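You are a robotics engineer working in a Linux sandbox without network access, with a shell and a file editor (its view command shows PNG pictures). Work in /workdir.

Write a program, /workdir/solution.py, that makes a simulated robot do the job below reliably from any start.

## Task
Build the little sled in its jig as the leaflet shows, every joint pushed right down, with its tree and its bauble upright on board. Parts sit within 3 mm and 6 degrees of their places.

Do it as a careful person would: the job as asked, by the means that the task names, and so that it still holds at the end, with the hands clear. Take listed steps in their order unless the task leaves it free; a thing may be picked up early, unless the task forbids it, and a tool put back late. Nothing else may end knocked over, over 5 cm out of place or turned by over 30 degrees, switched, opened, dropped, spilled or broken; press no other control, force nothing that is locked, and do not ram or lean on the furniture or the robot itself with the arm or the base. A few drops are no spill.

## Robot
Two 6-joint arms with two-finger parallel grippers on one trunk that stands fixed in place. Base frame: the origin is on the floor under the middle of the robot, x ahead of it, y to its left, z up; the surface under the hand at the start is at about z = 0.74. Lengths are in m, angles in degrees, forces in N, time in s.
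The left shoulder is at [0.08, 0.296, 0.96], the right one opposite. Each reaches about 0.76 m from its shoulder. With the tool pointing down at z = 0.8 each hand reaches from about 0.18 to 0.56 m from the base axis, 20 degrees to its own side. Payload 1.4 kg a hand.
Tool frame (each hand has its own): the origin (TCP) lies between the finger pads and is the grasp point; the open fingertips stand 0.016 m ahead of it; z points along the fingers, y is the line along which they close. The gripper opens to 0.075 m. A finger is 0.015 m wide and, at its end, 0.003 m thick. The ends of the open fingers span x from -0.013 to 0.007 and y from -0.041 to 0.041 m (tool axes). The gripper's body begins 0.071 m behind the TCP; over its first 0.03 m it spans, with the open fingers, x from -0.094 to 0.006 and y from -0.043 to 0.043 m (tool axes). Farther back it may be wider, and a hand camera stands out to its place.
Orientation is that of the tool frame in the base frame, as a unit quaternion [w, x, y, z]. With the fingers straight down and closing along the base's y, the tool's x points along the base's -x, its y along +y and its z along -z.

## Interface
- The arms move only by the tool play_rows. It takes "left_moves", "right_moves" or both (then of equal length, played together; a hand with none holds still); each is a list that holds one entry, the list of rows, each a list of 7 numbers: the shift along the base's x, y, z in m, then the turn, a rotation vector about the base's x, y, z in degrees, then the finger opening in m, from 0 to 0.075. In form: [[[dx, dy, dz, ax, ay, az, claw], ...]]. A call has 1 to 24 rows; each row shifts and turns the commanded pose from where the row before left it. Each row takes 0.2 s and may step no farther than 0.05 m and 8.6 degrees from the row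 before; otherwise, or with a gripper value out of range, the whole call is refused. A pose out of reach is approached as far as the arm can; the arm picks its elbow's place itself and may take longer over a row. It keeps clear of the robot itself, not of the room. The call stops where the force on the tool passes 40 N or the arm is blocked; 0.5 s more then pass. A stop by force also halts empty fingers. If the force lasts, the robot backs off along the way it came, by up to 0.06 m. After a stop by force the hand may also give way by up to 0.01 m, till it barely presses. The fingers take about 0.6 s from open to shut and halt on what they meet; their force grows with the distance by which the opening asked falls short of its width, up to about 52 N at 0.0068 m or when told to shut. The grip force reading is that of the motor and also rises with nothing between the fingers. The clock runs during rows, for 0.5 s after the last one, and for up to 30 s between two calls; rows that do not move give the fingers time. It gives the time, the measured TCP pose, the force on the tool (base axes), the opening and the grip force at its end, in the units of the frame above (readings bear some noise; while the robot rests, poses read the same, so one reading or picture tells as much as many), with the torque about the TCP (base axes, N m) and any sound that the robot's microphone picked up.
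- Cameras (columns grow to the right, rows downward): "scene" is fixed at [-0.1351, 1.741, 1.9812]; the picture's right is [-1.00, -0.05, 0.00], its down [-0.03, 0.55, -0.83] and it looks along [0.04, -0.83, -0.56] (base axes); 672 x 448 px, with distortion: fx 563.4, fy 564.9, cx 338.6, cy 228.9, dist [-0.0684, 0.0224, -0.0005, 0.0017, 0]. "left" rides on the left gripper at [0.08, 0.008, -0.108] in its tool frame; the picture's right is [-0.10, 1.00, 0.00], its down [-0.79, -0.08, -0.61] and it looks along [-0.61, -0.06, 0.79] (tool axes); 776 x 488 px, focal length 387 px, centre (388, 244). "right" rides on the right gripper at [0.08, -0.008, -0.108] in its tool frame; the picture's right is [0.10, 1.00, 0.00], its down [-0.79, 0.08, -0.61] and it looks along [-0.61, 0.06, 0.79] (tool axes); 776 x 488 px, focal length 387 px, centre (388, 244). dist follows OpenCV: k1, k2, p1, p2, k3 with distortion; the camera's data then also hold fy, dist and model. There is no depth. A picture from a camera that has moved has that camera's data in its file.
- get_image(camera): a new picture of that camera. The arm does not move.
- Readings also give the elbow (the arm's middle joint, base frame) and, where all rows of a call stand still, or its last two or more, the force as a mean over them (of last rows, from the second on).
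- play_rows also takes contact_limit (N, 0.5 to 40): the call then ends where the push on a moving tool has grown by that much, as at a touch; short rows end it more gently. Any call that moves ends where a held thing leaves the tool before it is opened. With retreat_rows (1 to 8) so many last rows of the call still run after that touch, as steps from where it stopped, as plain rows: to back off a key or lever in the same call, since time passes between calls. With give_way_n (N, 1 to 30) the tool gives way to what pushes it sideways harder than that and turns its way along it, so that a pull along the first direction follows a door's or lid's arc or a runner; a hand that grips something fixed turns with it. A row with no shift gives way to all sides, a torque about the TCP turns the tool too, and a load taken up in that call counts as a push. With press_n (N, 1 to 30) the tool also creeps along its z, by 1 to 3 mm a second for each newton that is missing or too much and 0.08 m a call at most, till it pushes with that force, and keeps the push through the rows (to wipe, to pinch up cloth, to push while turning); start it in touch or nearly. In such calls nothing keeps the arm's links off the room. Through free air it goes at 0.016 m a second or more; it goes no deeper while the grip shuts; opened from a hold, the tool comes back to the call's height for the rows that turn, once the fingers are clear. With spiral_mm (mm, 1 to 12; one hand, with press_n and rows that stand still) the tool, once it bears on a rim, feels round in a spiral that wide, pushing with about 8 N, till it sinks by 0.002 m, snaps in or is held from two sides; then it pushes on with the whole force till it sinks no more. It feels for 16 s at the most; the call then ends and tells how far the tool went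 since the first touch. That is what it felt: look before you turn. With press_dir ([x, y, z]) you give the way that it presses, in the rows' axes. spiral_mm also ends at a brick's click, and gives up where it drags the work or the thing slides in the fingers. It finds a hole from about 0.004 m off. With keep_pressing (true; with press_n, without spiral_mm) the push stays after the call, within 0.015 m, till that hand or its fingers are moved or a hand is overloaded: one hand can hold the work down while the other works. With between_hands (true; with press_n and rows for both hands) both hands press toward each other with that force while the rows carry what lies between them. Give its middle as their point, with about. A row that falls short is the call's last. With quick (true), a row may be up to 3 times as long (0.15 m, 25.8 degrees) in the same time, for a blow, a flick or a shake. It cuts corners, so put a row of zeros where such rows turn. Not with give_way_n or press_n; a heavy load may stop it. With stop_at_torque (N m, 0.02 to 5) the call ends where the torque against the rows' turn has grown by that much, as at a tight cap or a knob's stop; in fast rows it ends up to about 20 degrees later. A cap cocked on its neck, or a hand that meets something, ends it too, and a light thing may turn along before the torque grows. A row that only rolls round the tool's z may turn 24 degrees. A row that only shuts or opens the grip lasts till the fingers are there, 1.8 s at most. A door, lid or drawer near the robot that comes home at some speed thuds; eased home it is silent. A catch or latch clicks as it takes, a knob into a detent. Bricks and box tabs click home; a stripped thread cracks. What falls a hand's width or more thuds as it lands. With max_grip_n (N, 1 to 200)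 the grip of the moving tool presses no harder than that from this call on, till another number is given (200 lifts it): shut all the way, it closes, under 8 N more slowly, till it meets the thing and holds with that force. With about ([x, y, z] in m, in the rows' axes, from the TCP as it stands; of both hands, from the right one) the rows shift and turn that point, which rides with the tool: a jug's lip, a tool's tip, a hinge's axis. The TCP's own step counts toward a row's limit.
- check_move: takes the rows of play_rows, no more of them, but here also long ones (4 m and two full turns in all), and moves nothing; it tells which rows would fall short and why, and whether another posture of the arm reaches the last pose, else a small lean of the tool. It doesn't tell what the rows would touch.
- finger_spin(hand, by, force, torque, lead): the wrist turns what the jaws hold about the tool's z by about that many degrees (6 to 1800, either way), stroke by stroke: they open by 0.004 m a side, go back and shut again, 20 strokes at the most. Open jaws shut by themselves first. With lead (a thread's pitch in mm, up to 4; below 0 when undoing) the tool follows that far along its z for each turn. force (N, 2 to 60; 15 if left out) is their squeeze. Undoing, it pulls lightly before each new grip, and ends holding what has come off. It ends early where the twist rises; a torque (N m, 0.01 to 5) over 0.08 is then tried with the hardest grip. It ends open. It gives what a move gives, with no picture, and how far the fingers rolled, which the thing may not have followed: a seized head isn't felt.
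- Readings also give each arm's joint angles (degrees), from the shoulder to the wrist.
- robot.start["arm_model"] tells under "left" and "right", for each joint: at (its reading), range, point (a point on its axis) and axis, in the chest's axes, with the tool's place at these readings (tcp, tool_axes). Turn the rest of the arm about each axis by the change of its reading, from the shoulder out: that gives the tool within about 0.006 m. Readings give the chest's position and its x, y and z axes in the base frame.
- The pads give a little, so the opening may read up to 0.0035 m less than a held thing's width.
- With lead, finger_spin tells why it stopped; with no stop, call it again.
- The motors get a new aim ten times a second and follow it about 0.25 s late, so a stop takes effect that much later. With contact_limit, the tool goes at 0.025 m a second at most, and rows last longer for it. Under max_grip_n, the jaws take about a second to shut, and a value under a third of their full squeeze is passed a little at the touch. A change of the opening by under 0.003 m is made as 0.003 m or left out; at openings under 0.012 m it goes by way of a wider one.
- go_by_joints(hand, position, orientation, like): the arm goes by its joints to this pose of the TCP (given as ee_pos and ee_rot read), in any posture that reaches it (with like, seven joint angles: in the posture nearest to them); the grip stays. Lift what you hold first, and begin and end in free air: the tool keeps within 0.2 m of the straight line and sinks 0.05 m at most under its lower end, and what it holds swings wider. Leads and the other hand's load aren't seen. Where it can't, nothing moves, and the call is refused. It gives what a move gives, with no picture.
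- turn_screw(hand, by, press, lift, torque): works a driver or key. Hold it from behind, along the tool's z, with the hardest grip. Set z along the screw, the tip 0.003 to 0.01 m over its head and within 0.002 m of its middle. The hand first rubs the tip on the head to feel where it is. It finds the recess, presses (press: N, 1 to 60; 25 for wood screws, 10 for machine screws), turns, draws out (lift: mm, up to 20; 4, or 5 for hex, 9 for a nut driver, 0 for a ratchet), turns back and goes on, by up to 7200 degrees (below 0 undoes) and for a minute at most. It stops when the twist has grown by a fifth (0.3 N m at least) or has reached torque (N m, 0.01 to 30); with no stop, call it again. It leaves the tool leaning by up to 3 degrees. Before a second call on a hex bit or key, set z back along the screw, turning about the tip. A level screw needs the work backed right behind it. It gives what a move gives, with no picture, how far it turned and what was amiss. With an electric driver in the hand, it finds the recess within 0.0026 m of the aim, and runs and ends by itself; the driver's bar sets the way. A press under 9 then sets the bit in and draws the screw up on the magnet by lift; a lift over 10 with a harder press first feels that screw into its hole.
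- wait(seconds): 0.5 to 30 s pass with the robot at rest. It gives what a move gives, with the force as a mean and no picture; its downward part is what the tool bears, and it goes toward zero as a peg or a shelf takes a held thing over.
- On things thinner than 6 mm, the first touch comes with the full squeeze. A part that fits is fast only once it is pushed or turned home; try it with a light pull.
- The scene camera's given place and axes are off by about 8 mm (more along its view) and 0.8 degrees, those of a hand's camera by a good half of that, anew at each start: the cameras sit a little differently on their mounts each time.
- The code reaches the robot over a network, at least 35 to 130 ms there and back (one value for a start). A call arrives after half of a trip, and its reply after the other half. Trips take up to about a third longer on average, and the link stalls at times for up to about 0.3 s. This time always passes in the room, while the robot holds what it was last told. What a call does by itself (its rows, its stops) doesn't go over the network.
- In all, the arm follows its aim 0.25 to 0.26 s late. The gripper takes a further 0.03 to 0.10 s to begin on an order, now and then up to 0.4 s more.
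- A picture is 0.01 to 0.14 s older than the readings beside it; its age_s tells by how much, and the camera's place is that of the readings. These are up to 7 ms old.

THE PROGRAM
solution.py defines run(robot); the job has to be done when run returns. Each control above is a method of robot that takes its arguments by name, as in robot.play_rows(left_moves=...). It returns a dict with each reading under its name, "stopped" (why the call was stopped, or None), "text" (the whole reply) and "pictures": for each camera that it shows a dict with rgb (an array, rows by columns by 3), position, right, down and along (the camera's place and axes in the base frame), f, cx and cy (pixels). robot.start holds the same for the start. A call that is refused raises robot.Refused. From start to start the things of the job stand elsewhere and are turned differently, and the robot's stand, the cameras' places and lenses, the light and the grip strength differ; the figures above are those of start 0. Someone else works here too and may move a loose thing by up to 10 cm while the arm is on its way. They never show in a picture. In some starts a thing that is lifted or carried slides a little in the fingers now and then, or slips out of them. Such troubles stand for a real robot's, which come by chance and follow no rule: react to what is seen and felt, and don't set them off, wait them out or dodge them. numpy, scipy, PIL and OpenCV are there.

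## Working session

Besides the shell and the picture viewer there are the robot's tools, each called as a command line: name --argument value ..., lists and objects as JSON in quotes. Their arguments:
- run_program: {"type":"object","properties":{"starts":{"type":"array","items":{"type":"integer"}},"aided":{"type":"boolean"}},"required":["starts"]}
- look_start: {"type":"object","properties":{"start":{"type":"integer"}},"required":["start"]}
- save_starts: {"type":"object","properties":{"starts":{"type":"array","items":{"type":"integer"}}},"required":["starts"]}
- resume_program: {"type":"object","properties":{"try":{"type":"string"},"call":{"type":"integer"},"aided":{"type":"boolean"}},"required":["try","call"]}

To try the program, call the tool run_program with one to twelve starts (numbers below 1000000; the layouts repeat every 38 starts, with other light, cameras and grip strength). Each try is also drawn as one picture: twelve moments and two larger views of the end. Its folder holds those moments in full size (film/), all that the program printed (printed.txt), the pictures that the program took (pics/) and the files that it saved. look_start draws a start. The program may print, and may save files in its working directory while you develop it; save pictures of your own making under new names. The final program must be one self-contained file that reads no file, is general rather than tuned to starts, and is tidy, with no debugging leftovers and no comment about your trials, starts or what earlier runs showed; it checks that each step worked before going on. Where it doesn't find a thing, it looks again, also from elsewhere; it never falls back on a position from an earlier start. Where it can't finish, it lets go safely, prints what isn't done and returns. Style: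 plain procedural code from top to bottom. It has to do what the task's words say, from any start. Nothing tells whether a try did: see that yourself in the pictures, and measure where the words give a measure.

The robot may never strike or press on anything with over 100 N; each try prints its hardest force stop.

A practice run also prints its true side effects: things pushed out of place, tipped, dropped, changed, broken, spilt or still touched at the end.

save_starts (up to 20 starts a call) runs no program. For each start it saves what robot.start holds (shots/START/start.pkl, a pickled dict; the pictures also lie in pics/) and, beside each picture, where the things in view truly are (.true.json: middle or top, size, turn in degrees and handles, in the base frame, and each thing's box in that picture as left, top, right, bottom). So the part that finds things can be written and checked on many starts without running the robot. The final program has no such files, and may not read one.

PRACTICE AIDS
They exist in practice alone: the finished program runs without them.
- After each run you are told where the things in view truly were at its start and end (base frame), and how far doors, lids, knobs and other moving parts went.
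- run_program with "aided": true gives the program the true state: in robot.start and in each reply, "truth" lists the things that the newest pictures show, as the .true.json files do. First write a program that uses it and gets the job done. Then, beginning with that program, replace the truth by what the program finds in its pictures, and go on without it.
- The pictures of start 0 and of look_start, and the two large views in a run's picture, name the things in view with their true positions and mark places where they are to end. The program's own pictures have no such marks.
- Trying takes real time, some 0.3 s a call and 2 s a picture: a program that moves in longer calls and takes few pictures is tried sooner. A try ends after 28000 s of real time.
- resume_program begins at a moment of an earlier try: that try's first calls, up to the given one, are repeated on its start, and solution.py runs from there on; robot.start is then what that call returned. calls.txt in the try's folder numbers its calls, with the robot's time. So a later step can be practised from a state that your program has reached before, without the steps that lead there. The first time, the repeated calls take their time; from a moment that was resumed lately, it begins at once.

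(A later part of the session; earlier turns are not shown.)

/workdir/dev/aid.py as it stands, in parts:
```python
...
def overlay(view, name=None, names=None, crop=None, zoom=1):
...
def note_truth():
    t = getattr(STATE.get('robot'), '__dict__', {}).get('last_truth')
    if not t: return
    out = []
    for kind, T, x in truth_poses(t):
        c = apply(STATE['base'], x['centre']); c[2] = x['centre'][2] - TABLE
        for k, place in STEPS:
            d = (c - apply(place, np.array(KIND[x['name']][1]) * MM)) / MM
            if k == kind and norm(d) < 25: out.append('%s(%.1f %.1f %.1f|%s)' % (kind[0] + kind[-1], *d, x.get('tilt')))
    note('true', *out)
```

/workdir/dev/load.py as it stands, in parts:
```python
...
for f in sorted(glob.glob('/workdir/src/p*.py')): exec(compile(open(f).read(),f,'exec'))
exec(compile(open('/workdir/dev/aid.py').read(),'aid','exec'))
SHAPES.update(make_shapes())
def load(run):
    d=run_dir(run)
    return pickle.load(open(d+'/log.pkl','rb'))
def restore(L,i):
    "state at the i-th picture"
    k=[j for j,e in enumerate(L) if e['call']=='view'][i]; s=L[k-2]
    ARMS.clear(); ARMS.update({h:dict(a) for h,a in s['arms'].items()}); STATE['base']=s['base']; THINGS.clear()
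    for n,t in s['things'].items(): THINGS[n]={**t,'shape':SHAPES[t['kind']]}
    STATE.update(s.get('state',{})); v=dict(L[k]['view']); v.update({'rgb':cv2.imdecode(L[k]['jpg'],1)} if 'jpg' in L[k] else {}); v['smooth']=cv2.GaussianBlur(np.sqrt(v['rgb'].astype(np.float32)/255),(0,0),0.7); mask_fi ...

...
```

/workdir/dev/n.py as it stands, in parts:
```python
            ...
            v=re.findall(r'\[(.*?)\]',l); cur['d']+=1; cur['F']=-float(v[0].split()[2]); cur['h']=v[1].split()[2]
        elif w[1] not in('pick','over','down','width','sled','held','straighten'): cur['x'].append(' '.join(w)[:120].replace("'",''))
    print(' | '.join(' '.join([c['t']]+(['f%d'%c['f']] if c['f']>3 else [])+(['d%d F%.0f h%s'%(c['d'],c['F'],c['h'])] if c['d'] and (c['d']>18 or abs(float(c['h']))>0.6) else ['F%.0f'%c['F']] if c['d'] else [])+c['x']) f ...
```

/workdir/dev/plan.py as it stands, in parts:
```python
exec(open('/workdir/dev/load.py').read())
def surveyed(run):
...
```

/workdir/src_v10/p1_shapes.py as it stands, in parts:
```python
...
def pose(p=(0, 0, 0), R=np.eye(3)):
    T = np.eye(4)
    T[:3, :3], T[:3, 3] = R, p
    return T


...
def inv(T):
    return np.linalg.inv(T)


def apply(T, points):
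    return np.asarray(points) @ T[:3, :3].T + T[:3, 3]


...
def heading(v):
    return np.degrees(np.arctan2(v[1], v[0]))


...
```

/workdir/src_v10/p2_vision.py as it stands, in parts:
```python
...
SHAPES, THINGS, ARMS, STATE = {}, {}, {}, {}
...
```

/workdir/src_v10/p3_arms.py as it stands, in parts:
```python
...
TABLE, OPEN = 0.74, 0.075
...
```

```bash
cd /workdir && python3 - <<'E'
s=open('dev/n.py').read()
s=s.replace("'held','straighten')","'held','straighten','true','guess','sightings','cap')")
open('dev/n.py','w').write(s)
s=open('dev/aid.py').read()
s=s.replace("c = apply(STATE['base'], x['centre']); c[2] = x['centre'][2] - TABLE","J = inv(STATE['base']); B = STATE['base'] if abs(heading(J[:, 0])) > 3 else pose(-(np.round((J[:3, 3] - (0.02, 0.03, 0)) / 0.05) * 0.05 + (0.02, 0.03, 0)))\n        c = apply(B, x['centre']); c[2] = x['centre'][2] - TABLE")
open('dev/aid.py','w').write(s)
E
python3 dev/n.py 51 | sed 's/^\(== [^ ]*\).*missing \[\]/\1/' | cut -c1-2300; cat runs/051_start118/printed.txt | tail -5; tail -5 runs/051_start118/calls.txt; ls runs/051_start118 | head -50
```

```text
== 051_start114 | 32 runn:l1 49 TROUBLE badly held | 70 runn:l2 F6 | 117 runn:l1 f6 F6 | 187 bear:l6 F26 | 280 bear:l1 F28 397 FAULT [] [bearer 1] 403 FAULT [] [bearer 1] | 403 bearer 1 again ('left', '3.2') F6 443 FAULT [] [bearer 2] | 443 bearer 2 again ('left', '0.9') F6 505 FAULT [] [bearer 1] | 505 wide:l2 F22 | 578 narr:l2 F10 | 636 narr:l5 F12 | 711 back:l10 d18 F28 h3.0 802 FAULT [backrest] [] 809 FAULT [] [backrest] | 809 backrest again ('left', '20.5') F15 883 FAULT [] [narrow slat 1] | 883 narrow slat 1 again ('left', '2.0') F8 | 923 tow :r(rest)22 951 travel right no way 951 TROUBLE no way 952 travel right no way 953 travel right no way 954 travel right no way 955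 travel right no way 962 FIN [tow bar not fitted, tree not fitted, bauble not fitted] 2869
== 051_start118 no notes
== 051_start121 | 32 tow :l(rest)22 | 67 runn:l1 F6 | 112 runn:l1 F6 | 162 bear:l3 F28 | 251 bear:l2 F22 | 326 wide:l1 F12 | 400 narr:l2 F10 | 467 narr:l3 F12 | 542 back:l10 d20 F28 h2.7 654 FAULT [backrest] [] 661 FAULT [] [backrest] | 661 backrest again ('left', '21.4') F10 | 731 tow :l2 F12 | 803 tree:r8 f12 d19 F20 h4.3 954 FAULT [] [narrow slat 2, narrow slat 1] 962 FAULT [] [narrow slat 2, narrow slat 1] | 962 narrow slat 2 again ('left', '2.3') F6 | 1006 baub:r6 1022 travel right no way 1022 TROUBLE no way | 1049 baub:l9 d3 F2 h-2.9 1104 FAULT [] [bauble] | 1114 baub:l2 d3 F2 h-3.8 1178 FAULT [] [bauble] | 1188 baub:l1 d3 F2 h-3.2 1245 FAULT [] [bauble] 1247 FIN [bauble does not sit right] 3196
== 051_start123 | 32 runn:l1 F6 | 77 runn:l1 F6 | 132 bear:l2 F26 | 242 bear:l1 F28 | 355 wide:l1 F12 | 440 narr:l2 F8 | 516 narr:l3 F10 | 593 back:l1 d15 F28 h9.0 689 FAULT [] [backrest] 696 FAULT [] [backrest] | 696 backrest again ('left', '3.3') d14 F28 h9.4 765 FAULT [] [backrest] | 765 backrest again ('left', '3.1') d14 F28 h9.3 837 FAULT [] [backrest] | 837 tow :r6 F10 912 FAULT [backrest] [tow bar] 920 FAULT [] [backrest, tow bar] | 920 backrest again ('left', '3.3') d14 F28 h9.2 991 FAULT [] [tow bar, backrest] | 991 tow bar again ('left', '0.9') d2 F6 h-0.7 1036 FAULT [] [backrest, tow bar] | 1036 tree:r1 d11 F20 h-0.8 1129 FAULT [backrest] [] 1137 FAULT [backrest] [narrow slat 1] | 1137 backrest again ('left', '3.8') d14 F28 h8.8 1230 FAULT [] [backrest] | 1230 backrest again ('left', '3.1') d14 F28 h8.8 1304 FAULT [] [backrest] | 1310 baub:r8 d36 F2 h1.3 1459 FAULT [] [tow bar, backrest, bauble] | 1459 tow bar again ('left', '0.9') d2 F6 h-1.3 1502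 FAULT [] [backrest, bauble] | 1502 backrest again ('left', '3.4') d14 F28 h8.6 1578 FAULT [backrest] [narrow slat 1, bauble] 1581 FIN [backrest does not sit right, narrow slat 1 does not sit right, bauble does not sit right] 4519
== 051_start124 | 32 runn:l1 F6 | 77 runn:l1 F6 | 123 bear:l2 d16 F28 h9.7 | 218 bear:l(rest)38 | 250 bear:l(rest)21 | 283 bear:l1 d19 F28 h-0.0 403 FAULT [bearer 1] [] 409 FAULT [bearer 1] [] | 409 bearer 1 again ('left', '1.4') d14 F28 h9.5 477 FAULT [] [bearer 1] | 477 bearer 1 again ('left', '1.6') d14 F28 h9.6 548 FAULT [] [bearer 1] | 548 wide:l2 f14 648 TROUBLE not in 649 travel left no way 649 TROUBLE no way 650 travel left no way 657 FIN [wide slat not fitted, narrow slat not fitted, narrow slat not fitted, backrest not fitted, tow bar not
== 051_start126 | 32 tow :l(rest)23 | 68 runn:l2 f4 F6 | 132 runn:l1 f6 F6 | 198 bear:l4 f14 d16 F28 h7.7 347 FAULT [runner 1] [] 354 FAULT [runner 1, bearer 1] [] | 354 bearer 1 again ('left', '5.5') 390 FAULT [runner 1] [runner 2, bearer 1] | 390 bearer 1 again ('left', '5.5') 415 FAULT [runner 1] [runner 2, bearer 1] | 415 bear:l1 d16 F28 h11.3 544 FAULT [runner 1, bearer 1, bearer 2] [runner 2] 551 FAULT [runner 1, bearer 1, bearer 2] [runner 2] | 551 bearer 2 again ('left', '0.9') F12 600 FAULT [runner 1, bearer 1, bearer 2] [runner 2] | 600 bearer 2 again ('left', '1.0') d14 F28 h1.9 694 FAULT [runner 1, bearer 1, bearer 2] [runner 2] | 694 wide:r4 f16 d5 F7 h2.7 797 TROUBLE not in 880 FAULT [runner 1, wide slat] [runner 2] 887 FAULT [runner 1, wide slat] [runner 2] | 887 wide slat again ('left', '1.3') 913 FAULT [runner 1, wide slat] [runner 2] | 913 wide slat again ('left', '1.3') 938 FAULT [runner 1, wide slat] [runner 2] | 938 narr:l2 f25 d36 F22 h5.3 1016 TROUBLE not in 1187 FAULT [runner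 1, wide slat] [runner 2, narrow slat 1] 1193 FAULT [runner 1, wide slat] [runner 2, narrow slat 1] | 1193 wide slat again None 1199 FAULT [runner 1, wide slat] [runner 2, narrow slat 1] | 1199 wide slat again None 1205 FAULT [runner 1, wide slat] [runner 2, narrow slat 1] | 1205 narr:r6 f14 1277 TROUBLE not in 1354 TROUBLE not in | 1372 narr:r11 f28 1477 TROUBLE not in 1560 TROUBLE not in | 1599 narr:r13 1602 TROUBLE moved 1608 SEARCH [-14.6 -5.9 -19.2 3.5 -5.0 -5.6] | 1608 narr:r17 1611 TROUBLE moved 1621 SEARCH [-57.0 -49.9 37.9 -9.4 -175.9 -11.4] | 1621 narr:l7 d3 F6 h-27.2 1694 FAULT [runner 2, runner 1, narrow slat 1, wide slat, narrow slat 2] [] 1701 FAULT [runner 2, runner 1, narrow slat 1, wide slat, narrow slat 2] [] | 1701 wide slat again None 1707 FAULT [runner 2, runner 1, narrow slat 1, narrow slat 2, wide slat] [] | 1707 wide slat again None 1713 FAULT [runner 2, runner 1, narrow slat 1, narrow slat 2, wide slat] [] | 1713 back:l15 d3 F6 h-23.0 1777 FAULT [runner 1, narrow slat 1, narrow slat 2, wide slat, backrest] [runner 2] 1785 FAULT [runner 2, runner 1, narrow slat 1, narrow slat 2, wide slat, backrest] [] | 1785 wide slat again ('left', '8.3') 1813 FAULT [runner 2, runner 1, narrow slat 1, narrow slat 2, backrest, wide slat] [] | 1813 wide slat 
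== 051_start128 | 32 runn:l3 F6 | 95 runn:l2 F6 | 142 bear:l8 d16 F26 h-2.6 | 233 bear:l1 f4 F28 359 FAULT [] [bearer 1] 365 FAULT [] [bearer 1] | 365 bearer 1 again ('left', '1.3') F8 | 433 wide:l3 F12 | 502 narr:l3 F10 | 575 narr:r9 F22 | 658 back:l(rest)38 | 701 back:l20 d13 F28 h9.7 795 FAULT [backrest] [narrow slat 1] 802 FAULT [backrest] [narrow slat 1] | 829 backrest again None 835 FAULT [backrest] [narrow slat 1] | 862 backrest again None 868 FAULT [backrest] [narrow slat 1] | 868 tow :r(rest)19 | 903 tow :l2 d9 F12 h-1.0 980 FAULT [backrest] [] 986 FAULT [backrest] [] | 1013 back:NONE 1015 FIN [backrest came off, tree not fitted, bauble not fitted] 2773
== 051_start150 | 32 runn:l2 F6 | 93 runn:l1 F6 | 136 bear:l8 F15 | 205 bear:l1 d20 F28 h0.9 326 FAULT [] [bearer 1, bearer 2] 333 FAULT [] [bearer 1, bearer 2] | 333 bearer 1 again ('left', '5.2') F6 372 FAULT [] [bearer 2] | 372 bearer 2 again ('left', '0.9') F28 467 FAULT [] [bearer 1] | 467 wide:l2 F22 | 570 narr:l2 F8 | 648 narr:l7 F12 708 FAULT [] [narrow slat 2] 714 FAULT [] [narrow slat 2] | 714 narrow slat 2 again ('left', '2.4') F8 777 FAULT [] [narrow slat 1] | 777 narrow slat 1 again ('left', '1.8') F10 816 FAULT [] [narrow slat 2] | 816 back:l12 d17 F28 h4.0 926 FAULT [backrest] [wide slat, narrow slat 2] 933 FAULT [] [wide slat, narrow slat 2, backrest] | 933 wide slat again ('left', '2.7') d11 F22 h0.7 997 FAULT [backrest] [narrow slat 2] | 997 backrest again None 1003 FAULT [backrest] [narrow slat 2] | 1003 tow :r11 F10 1094 FAULT [narrow slat 2] [narrow slat 1, wide slat, backrest] 1101 FAULT [backrest] [] | 1101 backrest again None 1107 FAULT [backrest] [] | 1107 backrest again None 1113 FAULT [backrest] [] | 1113 tree:r4 d16 F20 h6.5 1229 FAULT [backrest] [narrow slat 1] 1237 FAULT [backrest] [narrow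 slat 1] | 1237 backrest again None 1243 FAULT [backrest] [] | 1243 backrest again None 1249 FAULT [backrest] [] | 1256 baub:l1 d36 F2 h1.8 1411 FAULT [backrest] [] | 1411 backrest again None 1417 FAULT [backrest] [narrow slat 1, bauble] | 1417 backrest again None 1423 FAULT [backrest] [narrow slat 1, bauble] 1425 FIN [backrest does not sit right, narrow slat 1 does not sit right, bauble does not sit right] 3825
719 719.2 s play_rows
720 719.5 s get_image
721 726.8 s play_rows
722 732.8 s play_rows
723 735.0 s get_image
bearer_1_end.jpg
bearer_1_in.jpg
bearer_1_over.jpg
bearer_2_end.jpg
bearer_2_in.jpg
bearer_2_over.jpg
calls.txt
film
film.png
narrow_slat_1_end.jpg
narrow_slat_1_in.jpg
narrow_slat_1_over.jpg
narrow_slat_2_end.jpg
narrow_slat_2_in.jpg
narrow_slat_2_over.jpg
pics
printed.txt
runner_1_end.jpg
runner_1_in.jpg
runner_1_over.jpg
runner_2_end.jpg
runner_2_in.jpg
runner_2_over.jpg
sled_3_0.jpg
sled_3_1.jpg
sled_3_2.jpg
sled_4_2.jpg
solution.py
wide_slat_end.jpg
wide_slat_in.jpg
wide_slat_over.jpg
```

```bash
cd /workdir && dmesg 2>/dev/null | tail -5; cat /sys/fs/cgroup/memory.events 2>/dev/null; cat /sys/fs/cgroup/memory.peak 2>/dev/null; python3 dev/n.py 51 124 123 218 190; python3 dev/n.py 51 123 600 690 190
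```

```text
123 sled r2(-0.3 -0.1 0.0 0.0 -0.0 -0.0|0.9) r1(-0.5 0.1 -0.1 0.2 0.0 -0.0|0.9)
123 true rr(3.1 4.3 0.4|0) rr(2.7 4.3 0.4|0)
123 bearer 1 plan ('left', True, '2.9', '8') [52.5 3.6 66.5 -11.8 -11.8 -89.4]
126 pick bearer 1 0.62 [-0.1 -3.5 -0.0 -1.2 -0.5 -0.1] [4.4 -2.1 47.0 0.8 -0.0 -0.2]
129 pick bearer 1 0.75 [-0.3 -0.9 0.5 -0.9 -0.1 -0.1] [-0.5 -1.4 19.1 -0.2 -0.3 0.3]
132 pick bearer 1 0.83 [-0.5 -0.8 0.6 -0.7 0.0 -0.2] [0.2 -0.9 0.4 -0.4 -0.3 -0.1]
133 width 0.0073 54.2 [0.1 -0.9 -0.5 -0.4 -0.4 -0.1]
140 held bearer 1 0.88 [-0.6 0.1 1.0 0.2 -0.6 -0.2]
146 over bearer 1 0.88 miss [-1.0 0.4 -2.0 0.0 0.1 0.0]
149 over bearer 1 0.87 miss [-0.3 0.1 0.7 -0.2 -0.1 0.1]
155 down [0.6 0.4 19.4 -0.2 -0.1 0.0]
157 feel [0.0 0.0 1.5] [0.3 0.4 19.1] [0.0 -0.2 -0.0] [-0.7 -0.1 -0.1] [-1.2 0.1 0.1] 0.90
160 feel [0.0 0.0 1.5] [1.6 2.5 17.5] [0.2 -0.2 0.1] [-0.8 -0.1 0.1] [-0.7 0.0 0.0] 0.90
162 drive [0.0 0.0 0.0] 1 [-1.0 2.3 17.5] [0.1 -0.1 0.1] [-0.8 -0.1 0.1] [-0.7 0.0 0.0] 0.90
165 drive [-0.1 -0.5 -2.0] 1 [-0.7 1.4 17.3] [0.1 0.3 -0.1] [-0.7 -0.1 0.9] [-0.4 0.0 0.9] 0.90
168 drive [-0.4 -0.6 -3.5] 1 [-0.9 1.3 17.3] [0.1 0.2 0.1] [-0.7 -0.1 0.9] [-0.6 -0.0 1.0] 0.90
171 drive [-0.4 -0.8 -5.2] 3 [-1.0 -0.7 16.7] [-0.5 0.2 0.0] [-0.9 0.1 3.4] [-0.6 0.1 3.6] 0.91
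174 drive [-0.5 0.5 -7.1] 3 [-1.1 3.2 15.5] [0.4 0.6 0.2] [-0.9 0.1 -1.5] [-0.9 0.0 0.1] 0.88
177 drive [-0.5 -2.1 -7.1] 1 [-1.2 0.2 14.7] [-0.1 0.3 -0.0] [-1.1 0.0 2.5] [-0.8 0.1 3.6] 0.90
180 drive [-0.5 -0.1 -9.3] 3 [-1.2 -0.7 13.8] [-0.5 0.1 0.0] [-1.1 0.1 3.5] [-0.9 0.1 3.2] 0.88
183 drive [-0.6 0.5 -11.8] 3 [-1.2 2.8 10.2] [0.4 0.1 -0.0] [-1.1 -0.1 -0.1] [-0.9 0.0 0.0] 0.87
186 drive [-0.6 -2.0 -11.8] 1 [-1.2 1.8 9.9] [0.1 0.1 0.0] [-1.0 -0.0 1.3] [-0.9 0.0 1.2] 0.87
189 drive [-0.9 -1.3 -14.6] 3 [-1.2 0.1 9.8] [0.1 -0.0 -0.1] [-1.0 0.1 3.5] [-1.0 -0.2 2.6] 0.85
192 drive [-1.3 -0.1 -17.9] 3 [-1.2 0.1 9.8] [0.1 0.0 -0.1] [-1.0 0.1 3.5] [-1.0 -0.2 2.8] 0.86
195 drive [-1.3 -0.1 -21.6] 3 [-1.2 0.1 9.8] [0.0 0.0 -0.1] [-1.0 0.1 3.5] [-0.8 0.1 3.6] 0.86
198 drive [-1.4 -0.1 -25.8] 3 [-1.2 0.1 9.8] [0.0 -0.2 -0.1] [-1.0 0.1 3.4] [-0.8 0.1 3.6] 0.85
201 drive [-1.4 -0.1 -28.0] 3 [-1.2 0.1 9.8] [0.1 -0.2 -0.1] [-1.0 0.1 3.5] [-0.8 0.0 3.5] 0.84
204 drive [-1.8 -0.1 -28.0] 3 [-1.2 0.1 9.8] [0.0 -0.2 -0.1] [-1.0 0.1 3.5] [-0.8 0.1 3.6] 0.85
207 drive [-1.7 -0.1 -28.0] 3 [-1.2 0.1 9.7] [0.1 -0.1 -0.1] [-0.9 0.1 3.5] [-0.8 0.1 3.6] 0.85
210 straighten 0 [-1.2 0.1 10.0] [0.2 0.2 -0.1] [-1.2 0.1 3.5] [-0.8 0.3 3.6] 0.86
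218 sled r2(-0.8 -0.0 -0.0 3.3 0.0 -0.0|0.9) r1(-0.5 0.1 0.1 3.5 0.0 -0.1|0.8) b1(-0.9 0.8 0.1 0.0 -0.8 0.1|0.5)
218 true rr(2.1 2.3 0.4|4) rr(1.7 2.3 0.4|4) br(1.5 4.0 10.0|1)
218 bearer 2 plan ('left', False, '38.3', '22') [-174.8 -64.7 18.0 -0.0 0.0 -150.0]
602 pick backrest 0.80 [-0.5 0.1 -0.1 -0.0 -0.0 -0.1] [-0.1 0.8 0.2 0.1 -0.0 0.1]
603 width 0.007 58.6 [-0.4 0.7 -1.8 -0.0 0.2 0.1]
609 held backrest 0.90 [0.3 -0.1 -1.0 0.0 -0.1 0.2]
613 over backrest 0.85 miss [-0.1 0.8 -1.6 0.2 0.6 0.0]
618 over backrest 0.85 miss [-1.2 -0.2 -0.4 0.1 0.4 -0.1]
623 over backrest 0.87 miss [-1.6 -0.3 -0.9 0.1 0.4 -0.6]
627 over backrest 0.86 miss [-0.1 -0.5 0.3 0.1 0.4 -0.0]
629 down [1.0 0.3 22.8 0.0 0.2 -0.1]
631 feel [0.0 0.0 1.5] [0.4 -0.6 22.9] [0.1 0.2 -0.2] [-0.2 -1.4 0.9] [-0.3 -1.2 0.8] [-0.2 -1.3 0.2] 0.87
634 feel [0.0 0.0 1.5] [0.2 2.0 17.1] [0.3 0.5 -0.1] [-0.3 -1.8 0.6] [-0.3 -1.6 0.3] [-0.3 -1.7 0.5] 0.84
636 drive [0.0 0.0 0.0] 1 [-0.3 0.2 17.1] [0.3 0.5 -0.1] [-0.3 -1.8 0.6] [-0.3 -1.7 0.3] [-0.3 -1.8 0.5] 0.84
639 drive [0.1 -0.0 -2.0] 1 [-0.3 0.2 17.0] [0.2 0.2 -0.2] [-0.2 -1.8 0.6] [-0.2 -1.7 0.3] [-0.2 -1.8 0.5] 0.83
642 drive [0.2 -0.1 -3.5] 1 [-0.2 0.2 16.9] [0.1 -0.1 -0.1] [-0.2 -1.9 0.6] [-0.2 -1.7 0.2] [-0.1 -1.9 0.6] 0.83
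645 drive [0.2 -0.1 -5.2] 3 [-0.1 0.1 16.6] [-0.2 0.1 -0.1] [-0.1 -2.0 0.6] [-0.1 -1.8 0.2] [-0.1 -1.9 0.6] 0.82
648 drive [0.1 -0.0 -7.1] 3 [-0.1 -0.1 16.5] [-0.3 0.1 -0.1] [-0.1 -2.0 0.6] [-0.1 -1.9 0.1] [-0.0 -2.0 0.7] 0.84
651 drive [0.2 0.0 -9.3] 3 [0.0 0.0 16.3] [-0.3 0.1 -0.1] [0.0 -2.0 0.5] [-0.0 -1.9 0.1] [0.0 -2.0 0.7] 0.83
654 drive [-0.0 -0.0 -11.8] 3 [0.0 -0.1 15.5] [-0.4 0.1 -0.1] [0.0 -2.1 0.6] [0.0 -2.0 0.1] [-0.0 -2.0 0.7] 0.83
657 drive [-0.1 0.1 -14.6] 3 [-0.0 0.7 9.5] [-0.2 0.1 -0.1] [0.0 -1.8 0.5] [0.1 -1.7 0.3] [0.0 -1.8 0.6] 0.85
660 drive [0.2 -0.5 -14.6] 1 [-0.0 0.7 9.4] [-0.1 0.2 -0.1] [-0.0 -1.9 0.5] [-0.0 -1.8 0.3] [-0.1 -1.9 0.6] 0.84
663 drive [0.1 -0.5 -17.9] 3 [-0.0 0.6 9.3] [-0.1 0.1 -0.1] [-0.0 -2.0 0.5] [-0.0 -1.9 0.1] [-0.1 -2.0 0.6] 0.84
666 drive [0.1 -0.5 -21.6] 3 [-0.0 0.4 9.2] [-0.2 0.0 -0.1] [0.0 -2.1 0.4] [0.0 -2.0 -0.0] [-0.1 -2.1 0.6] 0.84
669 drive [0.0 -0.3 -25.8] 3 [-0.1 0.5 9.2] [-0.2 0.0 -0.1] [-0.0 -2.1 0.5] [-0.0 -2.0 -0.0] [-0.1 -2.1 0.6] 0.84
672 drive [0.7 -0.3 -28.0] 3 [0.1 0.4 9.0] [-0.2 0.2 -0.1] [0.1 -2.1 0.4] [0.1 -2.0 -0.1] [-0.0 -2.1 0.6] 0.85
675 drive [-0.7 -0.3 -28.0] 3 [-0.0 0.4 9.0] [-0.2 -0.1 -0.1] [0.1 -2.1 0.4] [0.1 -2.0 -0.1] [-0.0 -2.1 0.6] 0.84
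678 drive [0.4 -0.3 -28.0] 3 [0.1 0.3 9.0] [-0.2 0.2 -0.1] [0.1 -2.1 0.4] [0.1 -2.0 -0.1] [0.1 -2.2 0.6] 0.84
681 straighten 0 [-0.2 0.5 9.5] [-0.2 0.1 -0.1] [-0.2 -2.0 0.5] [-0.1 -1.9 0.1] [-0.2 -2.0 0.7] 0.85
689 sled r2(-0.3 -0.0 0.1 3.1 0.0 0.1|0.9) r1(-0.4 -0.1 0.1 3.3 0.0 -0.0|0.9) b2(-0.3 -2.0 0.2 0.1 -0.3 -0.2|0.8) b1(-0.5 -1.9 0.1 0.1 0.7 -0.0|0.8) wt(-0.3 -2.0 0.5 0.6 0.0 0.1|0.9) n2(-0.3
689 true rr(-4.3 -4.4 0.4|3) rr(-4.8 -4.4 0.4|3) br(-5.0 -4.1 0.0|1) br(-5.0 -4.9 1.0|1) bt(-2.9 -2.1 10.0|4) nt(-5.8 -4.5 1.0|0) nt(-4.2 -4.5 1.0|1) wt(-4.5 -4.5 1.0|0)
689 FAULT [] ['backrest']
```

```bash
cd /workdir && python3 dev/n.py 51 126 198 347 150 | cut -d' ' -f1-22
```

```text
198 sled r2(-0.5 0.1 -0.0 -0.1 -0.1 0.0|0.9) r1(-0.1 0.0 -0.0 -0.2 0.0 -0.0|0.9)
198 true rr(-4.4 8.4 0.4|0) rr(-5.7 8.4 0.4|0)
198 bearer 1 plan ('left', True, '4.3', '8') [52.5 4.8 66.2 -15.7 15.7 89.0]
202 pick bearer 1 0.74 [0.3 0.0 0.4 -0.1 -0.5 -0.1] [4.4 -6.7 50.1 -0.7 -0.9 0.2]
204 pick bearer 1 0.83 [0.3 0.2 0.4 -0.0 -0.7 -0.1] [1.5 -0.1 20.6 0.2 0.1 -0.2]
208 pick bearer 1 0.80 [0.4 0.2 0.4 -0.1 -0.8 -0.0] [0.6 0.6 0.1 0.1 -0.1 -0.4]
209 width 0.0071 53.8 [-0.0 1.1 -0.8 0.2 -0.1 -0.4]
217 held bearer 1 0.86 [0.3 0.1 0.5 -0.1 -0.2 -0.2]
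224 over bearer 1 0.84 miss [0.2 -1.3 2.3 -0.4 -0.3 0.5]
231 over bearer 1 0.83 miss [-0.1 -0.9 2.4 -0.5 -0.2 0.0]
239 over bearer 1 0.84 miss [-0.1 -0.1 2.2 -0.2 -0.5 0.2]
242 down [0.1 -0.7 23.8 -0.1 -0.0 0.0]
244 feel [0.0 0.0 1.5] [-0.2 -1.9 25.0] [-0.3 -0.1 -0.1] [-0.3 -0.3 -0.1] [2.2 1.2 -0.1] 0.85
247 feel [0.0 0.0 1.5] [-0.3 -0.7 24.8] [-0.1 -0.6 -0.0] [-0.3 -0.2 -0.1] [2.6 0.6 -1.2] 0.83
250 feel [0.0 -0.1 2.7] [-0.3 -0.7 24.1] [0.1 -0.3 -0.1] [-0.3 -0.2 -0.0] [2.7 0.2 -1.2] 0.83
253 feel [0.1 0.1 3.0] [-0.3 -0.8 23.6] [0.2 -0.4 -0.2] [-0.4 -0.2 -0.0] [2.8 0.3 -0.9] 0.84
256 feel [0.1 0.2 3.0] [0.0 1.6 23.1] [0.5 -0.2 0.0] [-0.3 -0.3 0.0] [-0.0 -0.6 1.1] 0.83
259 feel [0.1 -0.4 3.0] [0.2 -0.8 23.0] [-0.1 -0.4 0.3] [-0.3 -0.3 -0.0] [2.4 0.7 -1.1] 0.82
262 feel [0.0 0.1 3.0] [0.0 -0.1 22.5] [0.4 -0.3 -0.2] [-0.3 -0.3 -0.1] [1.6 0.2 0.0] 0.84
265 feel [0.0 -0.0 3.0] [0.0 -0.8 22.4] [0.1 -0.5 -0.1] [-0.4 -0.2 -0.1] [3.0 0.2 -1.1] 0.81
268 feel [0.0 0.2 3.0] [0.3 1.6 21.7] [0.5 -0.1 0.0] [-0.3 -0.2 -0.1] [0.3 -0.2 0.8] 0.83
271 feel [-0.1 -0.4 3.0] [0.3 -1.0 21.3] [0.2 -0.5 0.1] [-0.3 -0.3 -0.0] [2.6 0.7 -1.2] 0.80
274 feel [-0.1 0.1 3.0] [0.4 0.9 20.4] [0.2 -0.5 0.2] [-0.3 -0.2 -0.1] [1.7 0.0 -0.9] 0.83
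277 feel [-0.2 -0.3 3.0] [0.7 -0.6 19.3] [0.2 -0.5 0.1] [-0.4 -0.2 -0.1] [3.6 0.1 -1.3] 0.81
280 feel [-0.3 0.0 3.0] [1.1 0.3 18.8] [0.1 -0.9 0.1] [-0.1 -0.2 -0.1] [-0.1 -1.1 1.9] 0.83
283 feel [-0.6 -0.2 3.0] [1.2 0.7 18.2] [0.3 -0.4 -0.3] [-0.2 -0.2 -0.0] [-0.7 -1.1 1.5] 0.82
285 drive [0.0 0.0 0.0] 1 [0.2 1.2 18.2] [0.4 -0.4 -1.0] [-0.2 -0.2 -0.0] [-1.0 -0.9 1.8] 0.82
288 drive [-0.4 -0.3 -2.0] 1 [0.5 0.4 18.4] [-0.0 -0.6 -0.5] [-0.3 -0.3 -0.0] [-0.7 -0.9 2.1] 0.83
291 drive [-0.9 -0.1 -3.5] 1 [0.5 0.7 18.3] [0.1 -0.8 -0.4] [-0.3 -0.3 -0.1] [-0.8 -0.8 2.0] 0.83
294 drive [-1.4 -0.4 -5.2] 3 [0.4 0.1 17.5] [0.6 -0.8 -0.5] [-0.3 -0.3 -0.0] [-0.6 -0.9 2.3] 0.82
297 drive [-1.9 -0.1 -7.1] 3 [0.1 -0.2 17.4] [0.7 -0.6 -0.7] [-0.3 -0.3 0.0] [-0.6 -0.8 2.7] 0.81
300 drive [-2.2 0.1 -9.3] 3 [0.2 0.2 17.1] [1.1 -0.4 -0.5] [-0.3 -0.2 0.1] [-0.7 -1.0 2.2] 0.82
303 drive [-3.2 -0.1 -11.8] 3 [-0.3 -5.5 13.0] [3.6 -0.9 -1.0] [-0.6 -0.3 0.8] [-0.0 -0.2 0.0] 0.71
306 drive [-3.5 2.1 -11.8] 1 [-0.3 -5.3 12.8] [3.8 -0.6 -0.9] [-0.6 -0.3 0.1] [1.2 -0.4 1.5] 0.71
309 drive [-4.4 2.1 -14.6] 3 [-0.8 2.5 12.9] [3.5 -0.2 -0.3] [-0.8 0.2 -3.7] [-1.0 -1.4 1.4] 0.71
312 drive [-3.6 -1.8 -17.9] 3 [-1.3 -5.2 8.6] [2.6 0.6 -0.3] [-1.2 0.1 3.9] [-1.1 -1.8 0.9] 0.54
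315 drive [3.1 2.1 -17.9] 1 [-1.0 -4.8 8.4] [3.8 0.5 -0.2] [-1.0 0.0 3.7] [-2.1 -1.3 0.8] 0.59
318 drive [3.2 2.1 -21.6] 3 [-0.7 -4.9 8.1] [2.8 0.7 -0.2] [-0.9 0.0 3.7] [-2.5 -1.5 1.2] 0.57
321 drive [3.2 2.1 -25.8] 3 [-0.5 -4.9 8.0] [3.1 0.4 -0.2] [-0.8 -0.0 3.7] [-2.5 -1.5 1.3] 0.58
324 drive [2.8 2.1 -28.0] 3 [-0.3 -4.8 8.0] [3.3 0.9 -0.2] [-0.6 -0.0 3.7] [-2.3 -1.4 1.7] 0.58
327 drive [2.2 2.1 -28.0] 3 [-0.1 -4.8 7.8] [3.1 1.0 -0.2] [-0.5 -0.1 3.7] [-2.1 -1.3 2.0] 0.59
330 drive [1.7 2.1 -28.0] 3 [-0.0 -4.8 7.7] [3.0 1.0 -0.2] [-0.5 -0.0 3.6] [-2.1 -1.3 2.4] 0.59
333 straighten 0 [-0.1 -3.2 9.7] [1.3 0.3 -0.4] [-0.3 0.2 1.2] [-2.1 -1.3 0.8] 0.59
336 straighten 1 [0.1 -2.4 10.6] [1.8 0.1 -0.5] [-0.2 -0.2 -0.0] [-2.1 -1.4 -0.4] 0.66
339 straighten 2 [0.2 -0.6 11.8] [0.9 0.2 -0.7] [-0.2 -0.2 -0.1] [-3.7 -1.1 4.4] 0.67
347 sled r2(-0.4 0.1 -0.2 -0.0 0.1 -0.0|0.8) r1(-3.5 -0.8 -1.7 -3.6 0.1 0.1|0.3) b1(0.8 1.1 0.8 -0.3 0.5 -0.9|0.5)
347 true rr(0.6 11.3 8.4|6) rr(-5.7 8.4 0.4|0) br(-5.5 7.4 14.0|6)
347 FAULT ['runner 1'] []
```

View /workdir/runs/051_start126/bearer_1_over.jpg

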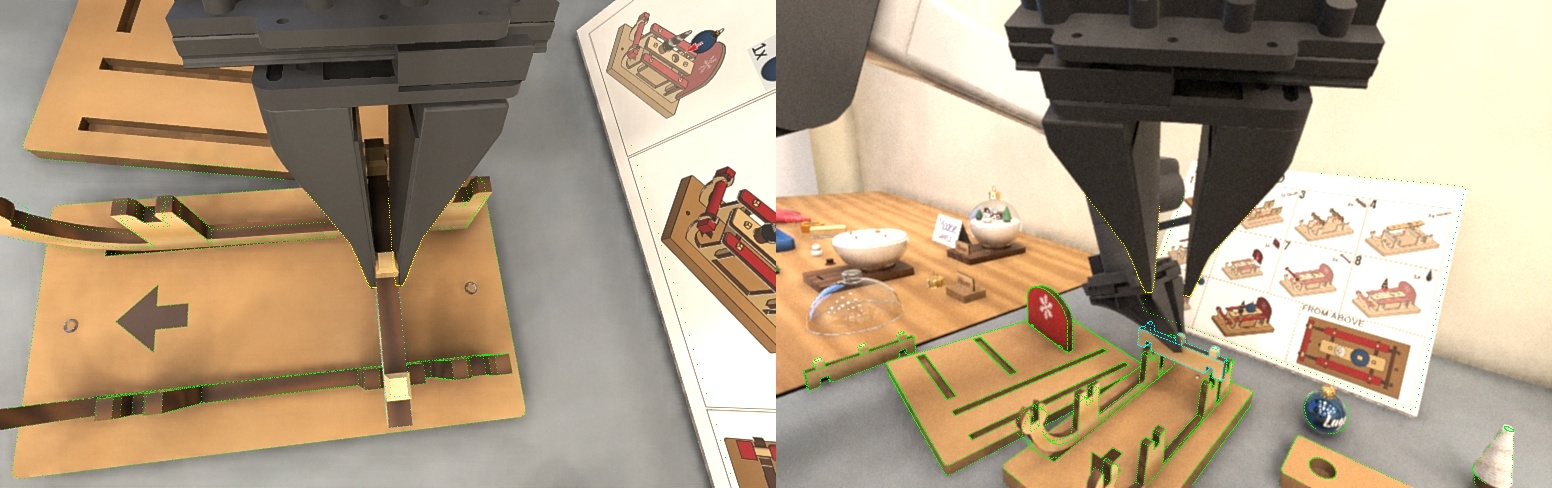

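```bash
cd /workdir && cat > dev/v.py <<'E'
"""v.py RUN:START call call ... [-z zoom] : overlays of the pictures taken at these calls (state after the fit)"""
exec(open('/workdir/dev/load.py').read())
run=tuple(map(int,sys.argv[1].split(':'))); L=load(run); ims=[]
idx=[j for j,e in enumerate(L) if e['call']=='view']
for a in sys.argv[2:]:
    n=int(a.rstrip('r')); i=min(range(len(idx)),key=lambda i:abs(L[idx[i]-1]['n']-n))
    v=restore(L,i); im=overlay(v) if not a.endswith('r') else np.ascontiguousarray(np.clip(v['rgb'][::-1,::-1,::-1]*1.25,0,255).astype('u1'))
    im=np.ascontiguousarray(im); cv2.putText(im,'%d %s'%(L[idx[i]-1]['n'],v['hand']),(5,20),0,0.7,(255,0,255),2); ims.append(im)
while len(ims)%2: ims.append(ims[0]*0)
cv2.imwrite('/tmp/v.jpg',np.vstack([np.hstack(ims[i:i+2]) for i in range(0,len(ims),2)]))
E
python3 dev/v.py 51:126 202 208 216 217; python3 - <<'E'
import pickle
L=pickle.load(open('/workdir/runs/051_start126/log.pkl','rb'))
for e in L:
    if 196<=e.get('n',0)<=245 and 'truth' in e['r']:
        t=e['r']['truth']; t=t['things'] if isinstance(t,dict) else t
        print(e['n'],e['call'],[(x['centre'],x['tilt']) for x in t if x['name']=='sled runner'])
E
```

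```text
196 get_image [([0.507, 0.12, 0.782], 0), ([0.507, 0.04, 0.782], 0)]
197 get_image [([0.507, 0.12, 0.782], 0), ([0.507, 0.04, 0.782], 0)]
198 get_image [([0.507, 0.12, 0.782], 0), ([0.507, 0.04, 0.782], 0)]
199 play_rows [([0.507, 0.12, 0.782], 0), ([0.507, 0.04, 0.782], 0)]
200 play_rows [([0.507, 0.12, 0.782], 0), ([0.507, 0.04, 0.782], 0)]
201 play_rows [([0.507, 0.12, 0.782], 0), ([0.507, 0.04, 0.782], 0)]
202 get_image [([0.507, 0.12, 0.782], 0), ([0.507, 0.04, 0.782], 0)]
203 play_rows [([0.507, 0.12, 0.782], 0), ([0.507, 0.04, 0.782], 0)]
204 get_image [([0.507, 0.12, 0.782], 0), ([0.507, 0.04, 0.782], 0)]
205 play_rows [([0.507, 0.12, 0.782], 0), ([0.507, 0.04, 0.782], 0)]
206 play_rows [([0.507, 0.12, 0.782], 0), ([0.507, 0.04, 0.782], 0)]
207 play_rows [([0.507, 0.12, 0.782], 0), ([0.507, 0.04, 0.782], 0)]
208 get_image [([0.507, 0.12, 0.782], 0), ([0.507, 0.04, 0.782], 0)]
209 play_rows [([0.507, 0.12, 0.782], 0), ([0.507, 0.04, 0.782], 0)]
210 play_rows [([0.507, 0.12, 0.782], 0), ([0.507, 0.04, 0.782], 0)]
211 play_rows [([0.507, 0.12, 0.782], 0), ([0.507, 0.04, 0.782], 0)]
212 play_rows [([0.507, 0.12, 0.782], 0), ([0.507, 0.04, 0.782], 0)]
213 play_rows [([0.507, 0.12, 0.782], 0), ([0.507, 0.04, 0.782], 0)]
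214 play_rows [([0.507, 0.12, 0.782], 0), ([0.507, 0.04, 0.782], 0)]
215 play_rows [([0.507, 0.12, 0.782], 0), ([0.507, 0.04, 0.782], 0)]
216 get_image [([0.507, 0.12, 0.782], 0), ([0.507, 0.04, 0.782], 0)]
217 get_image [([0.507, 0.12, 0.782], 0), ([0.507, 0.04, 0.782], 0)]
218 play_rows [([0.507, 0.12, 0.782], 0), ([0.507, 0.04, 0.782], 0)]
219 play_rows [([0.507, 0.12, 0.782], 0), ([0.507, 0.04, 0.782], 0)]
220 play_rows [([0.507, 0.12, 0.782], 0), ([0.507, 0.04, 0.782], 0)]
221 play_rows [([0.507, 0.12, 0.79], 0), ([0.507, 0.04, 0.782], 0)]
222 play_rows [([0.51, 0.119, 0.79], 0), ([0.507, 0.04, 0.782], 0)]
223 get_image [([0.51, 0.119, 0.79], 0), ([0.507, 0.04, 0.782], 0)]
224 get_image [([0.51, 0.119, 0.79], 0), ([0.507, 0.04, 0.782], 0)]
225 play_rows [([0.511, 0.12, 0.79], 0), ([0.507, 0.04, 0.782], 0)]
226 play_rows [([0.512, 0.12, 0.79], 1), ([0.507, 0.04, 0.782], 0)]
227 play_rows [([0.51, 0.12, 0.79], 1), ([0.507, 0.04, 0.782], 0)]
228 play_rows [([0.51, 0.12, 0.79], 0), ([0.507, 0.04, 0.782], 0)]
229 play_rows [([0.51, 0.12, 0.79], 0), ([0.507, 0.04, 0.782], 0)]
230 get_image [([0.51, 0.12, 0.79], 0), ([0.507, 0.04, 0.782], 0)]
231 get_image [([0.51, 0.12, 0.79], 0), ([0.507, 0.04, 0.782], 0)]
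232 play_rows [([0.51, 0.12, 0.79], 0), ([0.507, 0.04, 0.782], 0)]
233 play_rows [([0.51, 0.12, 0.79], 0), ([0.507, 0.04, 0.782], 0)]
234 play_rows [([0.51, 0.12, 0.79], 0), ([0.507, 0.04, 0.782], 0)]
235 play_rows [([0.51, 0.12, 0.79], 0), ([0.507, 0.04, 0.782], 0)]
236 play_rows [([0.51, 0.12, 0.79], 0), ([0.507, 0.04, 0.782], 0)]
237 play_rows [([0.51, 0.121, 0.79], 1), ([0.507, 0.04, 0.782], 0)]
238 get_image [([0.51, 0.121, 0.79], 1), ([0.507, 0.04, 0.782], 0)]
239 get_image [([0.51, 0.121, 0.79], 1), ([0.507, 0.04, 0.782], 0)]
240 play_rows [([0.51, 0.12, 0.79], 0), ([0.507, 0.04, 0.782], 0)]
241 play_rows [([0.51, 0.119, 0.79], 1), ([0.507, 0.04, 0.782], 0)]
242 play_rows [([0.51, 0.119, 0.79], 1), ([0.507, 0.04, 0.782], 0)]
243 get_image [([0.51, 0.119, 0.79], 1), ([0.507, 0.04, 0.782], 0)]
244 get_image [([0.51, 0.119, 0.79], 1), ([0.507, 0.04, 0.782], 0)]
245 play_rows [([0.51, 0.12, 0.79], 0), ([0.507, 0.04, 0.782], 0)]
```

View /tmp/v.jpg

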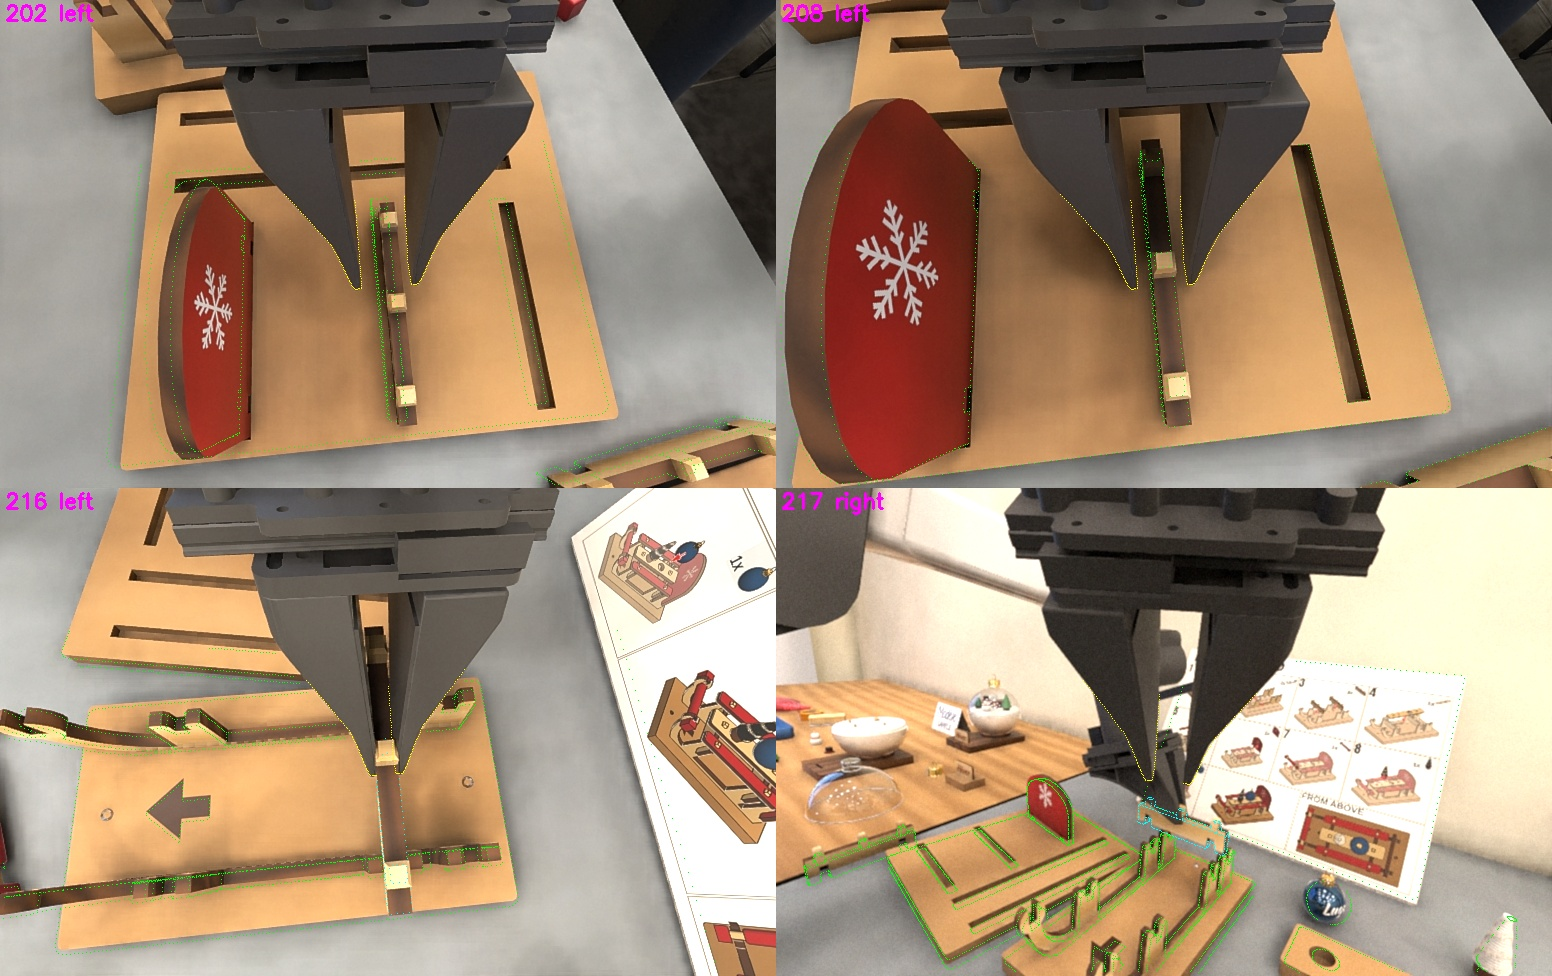

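```bash
cd /workdir && cat > dev/z.py <<'E'
"""z.py RUN:START hand a b : readings and command steps"""
import pickle,sys,glob,numpy as np
r,s=map(int,sys.argv[1].split(':')); h=sys.argv[2]; a,b=map(int,sys.argv[3:5])
L=pickle.load(open('/workdir/runs/%03d_start%d/log.pkl'%(r,s),'rb'))
for e in L:
    if a<=e.get('n',0)<=b and e['call']=='play_rows':
        m=e['kw'].get(h+'_moves'); R=e['r']
        if m: print(e['n'],len(m[0]),(np.sum(m[0],0)[:6]*[1000,1000,1000,1,1,1]).round(1),'->',(np.array(R[h+'_ee_pos'])*1000).round(1),np.delete(R[h+'_joint angles'],2),np.round(R[h+'_contact_force'],1),R[h+'_width'],R['stopped'] or '', 'REACH' if 'out of reach' in R['text'] else '')
E
python3 dev/z.py 51:126 left 209 240
```

```text
209 7 [0. 0. 0. 0. 0. 0.] -> [494.3 314.3 769.7] [ 11.3  49.9  89.2  41.2 110.5 -85.6] [-0.4 -1.   0.2] 0.0071  
210 2 [ 0. -0.  8.  0.  0. -0.] -> [493.5 314.8 771.2] [ 11.3  49.7  89.2  41.7 110.5 -85.6] [ 0.4 -0.6 -0.7] 0.0071  
211 4 [-0.2  0.3 39.6  0.3 -0.2 -0.2] -> [492.8 314.7 810.7] [ 11.3  45.1  87.5  48.3 110.5 -85.6] [ 2.3 -0.8 -2.1] 0.0071  
212 24 [-20.4 -92.6  90.6 -18.9 -11.3  81.6] -> [474.4 222.5 908.1] [11.7 49.8 50.4 81.8 92.2 -2.2] [-4.5  0.6 -1.2] 0.0071  
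213 24 [  77.5 -132.4  -35.8  -15.3   20.2  106.2] -> [551.   90.7 869.5] [ 12.2  66.9  32.6  81.2  68.4 106. ] [-7.3  1.  -0.2] 0.0071  
214 3 [ 19.4  -4.3 -17.9  -1.1  -4.9   0. ] -> [572.   86.1 852.7] [ 12.2  68.5  33.6  73.6  68.4 106.1] [-1.1  0.7 -0.2] 0.0071  
218 3 [  0.4  -0.2 -19.2   0.2  -0.4  -0.3] -> [569.9  86.3 828.7] [ 12.4  67.8  40.1  67.7  68.8 105.7] [ 2.9 -0.8  0.4] 0.0071  
219 2 [ 2.1 -0.7  1.9 -0.3 -0.4  0.3] -> [574.8  85.  837.2] [ 12.3  68.   38.3  68.3  68.5 105.7] [-1.8  0.4  0.4] 0.0071  
220 2 [-2.2  0.4 -5.7  0.2  0.6  0.1] -> [571.1  85.1 824.4] [ 12.4  67.8  41.4  66.1  68.4 106.3] [ 2.1 -0.6  1.1] 0.0071  
221 2 [ 0.9  0.3  5.7  0.1 -0.3 -0.2] -> [570.8  85.1 832.4] [ 12.5  67.7  39.5  68.2  68.8 106.1] [-6.5  2.4 -0.2] 0.0071  
222 2 [ 1.4  0.2 -1.2 -0.3 -0.3  0. ] -> [573.3  84.8 832.6] [ 12.3  67.5  40.2  66.9  68.3 106.1] [ 1.  -0.6 -0.1] 0.0071  
225 2 [ 0.   0.9 -1.9  0.3 -0.1 -0.2] -> [574.8  85.  833. ] [ 12.4  68.3  38.3  68.1  68.8 105.8] [ 3.5 -0.7  0.7] 0.0071  
226 2 [-1.5  0.7 -2.3 -0.1  0.3 -0.1] -> [574.7  85.4 832.4] [ 12.3  67.1  41.1  65.9  68.7 105.8] [ 1.7 -0.6  1.5] 0.0071  
227 2 [-1.9  0.3 -2.1  0.   1.1 -0.3] -> [573.4  85.5 832.7] [ 12.2  67.9  39.4  67.5  68.3 105.2] [2.2 0.1 1.3] 0.0071  
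228 2 [-0.4  0.1 -2.2  0.2  0.3  0.3] -> [573.1  84.7 832.8] [ 12.3  68.5  38.3  68.4  68.3 105.5] [ 6.2 -1.3  1.1] 0.0071  
229 2 [-0.2  0.8 -2.4  0.1  0.   0. ] -> [573.2  86.1 831.9] [ 12.1  68.2  39.1  67.8  68.2 105.4] [-2.5  0.   2.2] 0.0071  
232 2 [ 0.2  0.6 -2.   0.4 -0.   0.1] -> [573.2  86.  831.9] [ 12.2  68.1  39.2  67.7  68.2 105.4] [-0.5  0.7  2.1] 0.0071  
233 2 [ 0.2  0.7 -2.1  0.4  0.   0.2] -> [573.5  86.  831.9] [ 12.2  68.1  39.2  67.7  68.2 105.8] [ 0.9 -0.4  2.5] 0.0071  
234 2 [-0.1  0.8 -2.2  0.4 -0.1 -0.1] -> [573.4  86.  831.8] [ 12.2  68.1  39.2  67.7  68.3 105.7] [0.7 0.  2.6] 0.0071  
235 2 [-0.   0.8 -2.2  0.4 -0.1 -0. ] -> [573.3  85.5 831.7] [ 12.3  68.1  39.2  67.7  68.4 105.7] [0.6 0.5 4.1] 0.0071  
236 2 [ 0.   1.3 -2.2  0.3 -0.   0. ] -> [573.7  86.9 831.5] [ 12.1  68.1  39.2  67.6  68.4 105.6] [1.2 0.  4.6] 0.0071  
237 2 [-0.3  0.  -2.2  0.3 -0.  -0. ] -> [573.4  86.9 831.2] [ 12.2  67.5  40.4  66.8  68.7 105.6] [ 1.8 -0.7  4.6] 0.0071  
240 2 [ 0.2  0.  -3.   0.2  0.5 -0.2] -> [573.6  86.5 830.4] [ 12.3  68.5  38.5  68.2  69.  105.5] [-3.9  0.   4.6] 0.0071  
```

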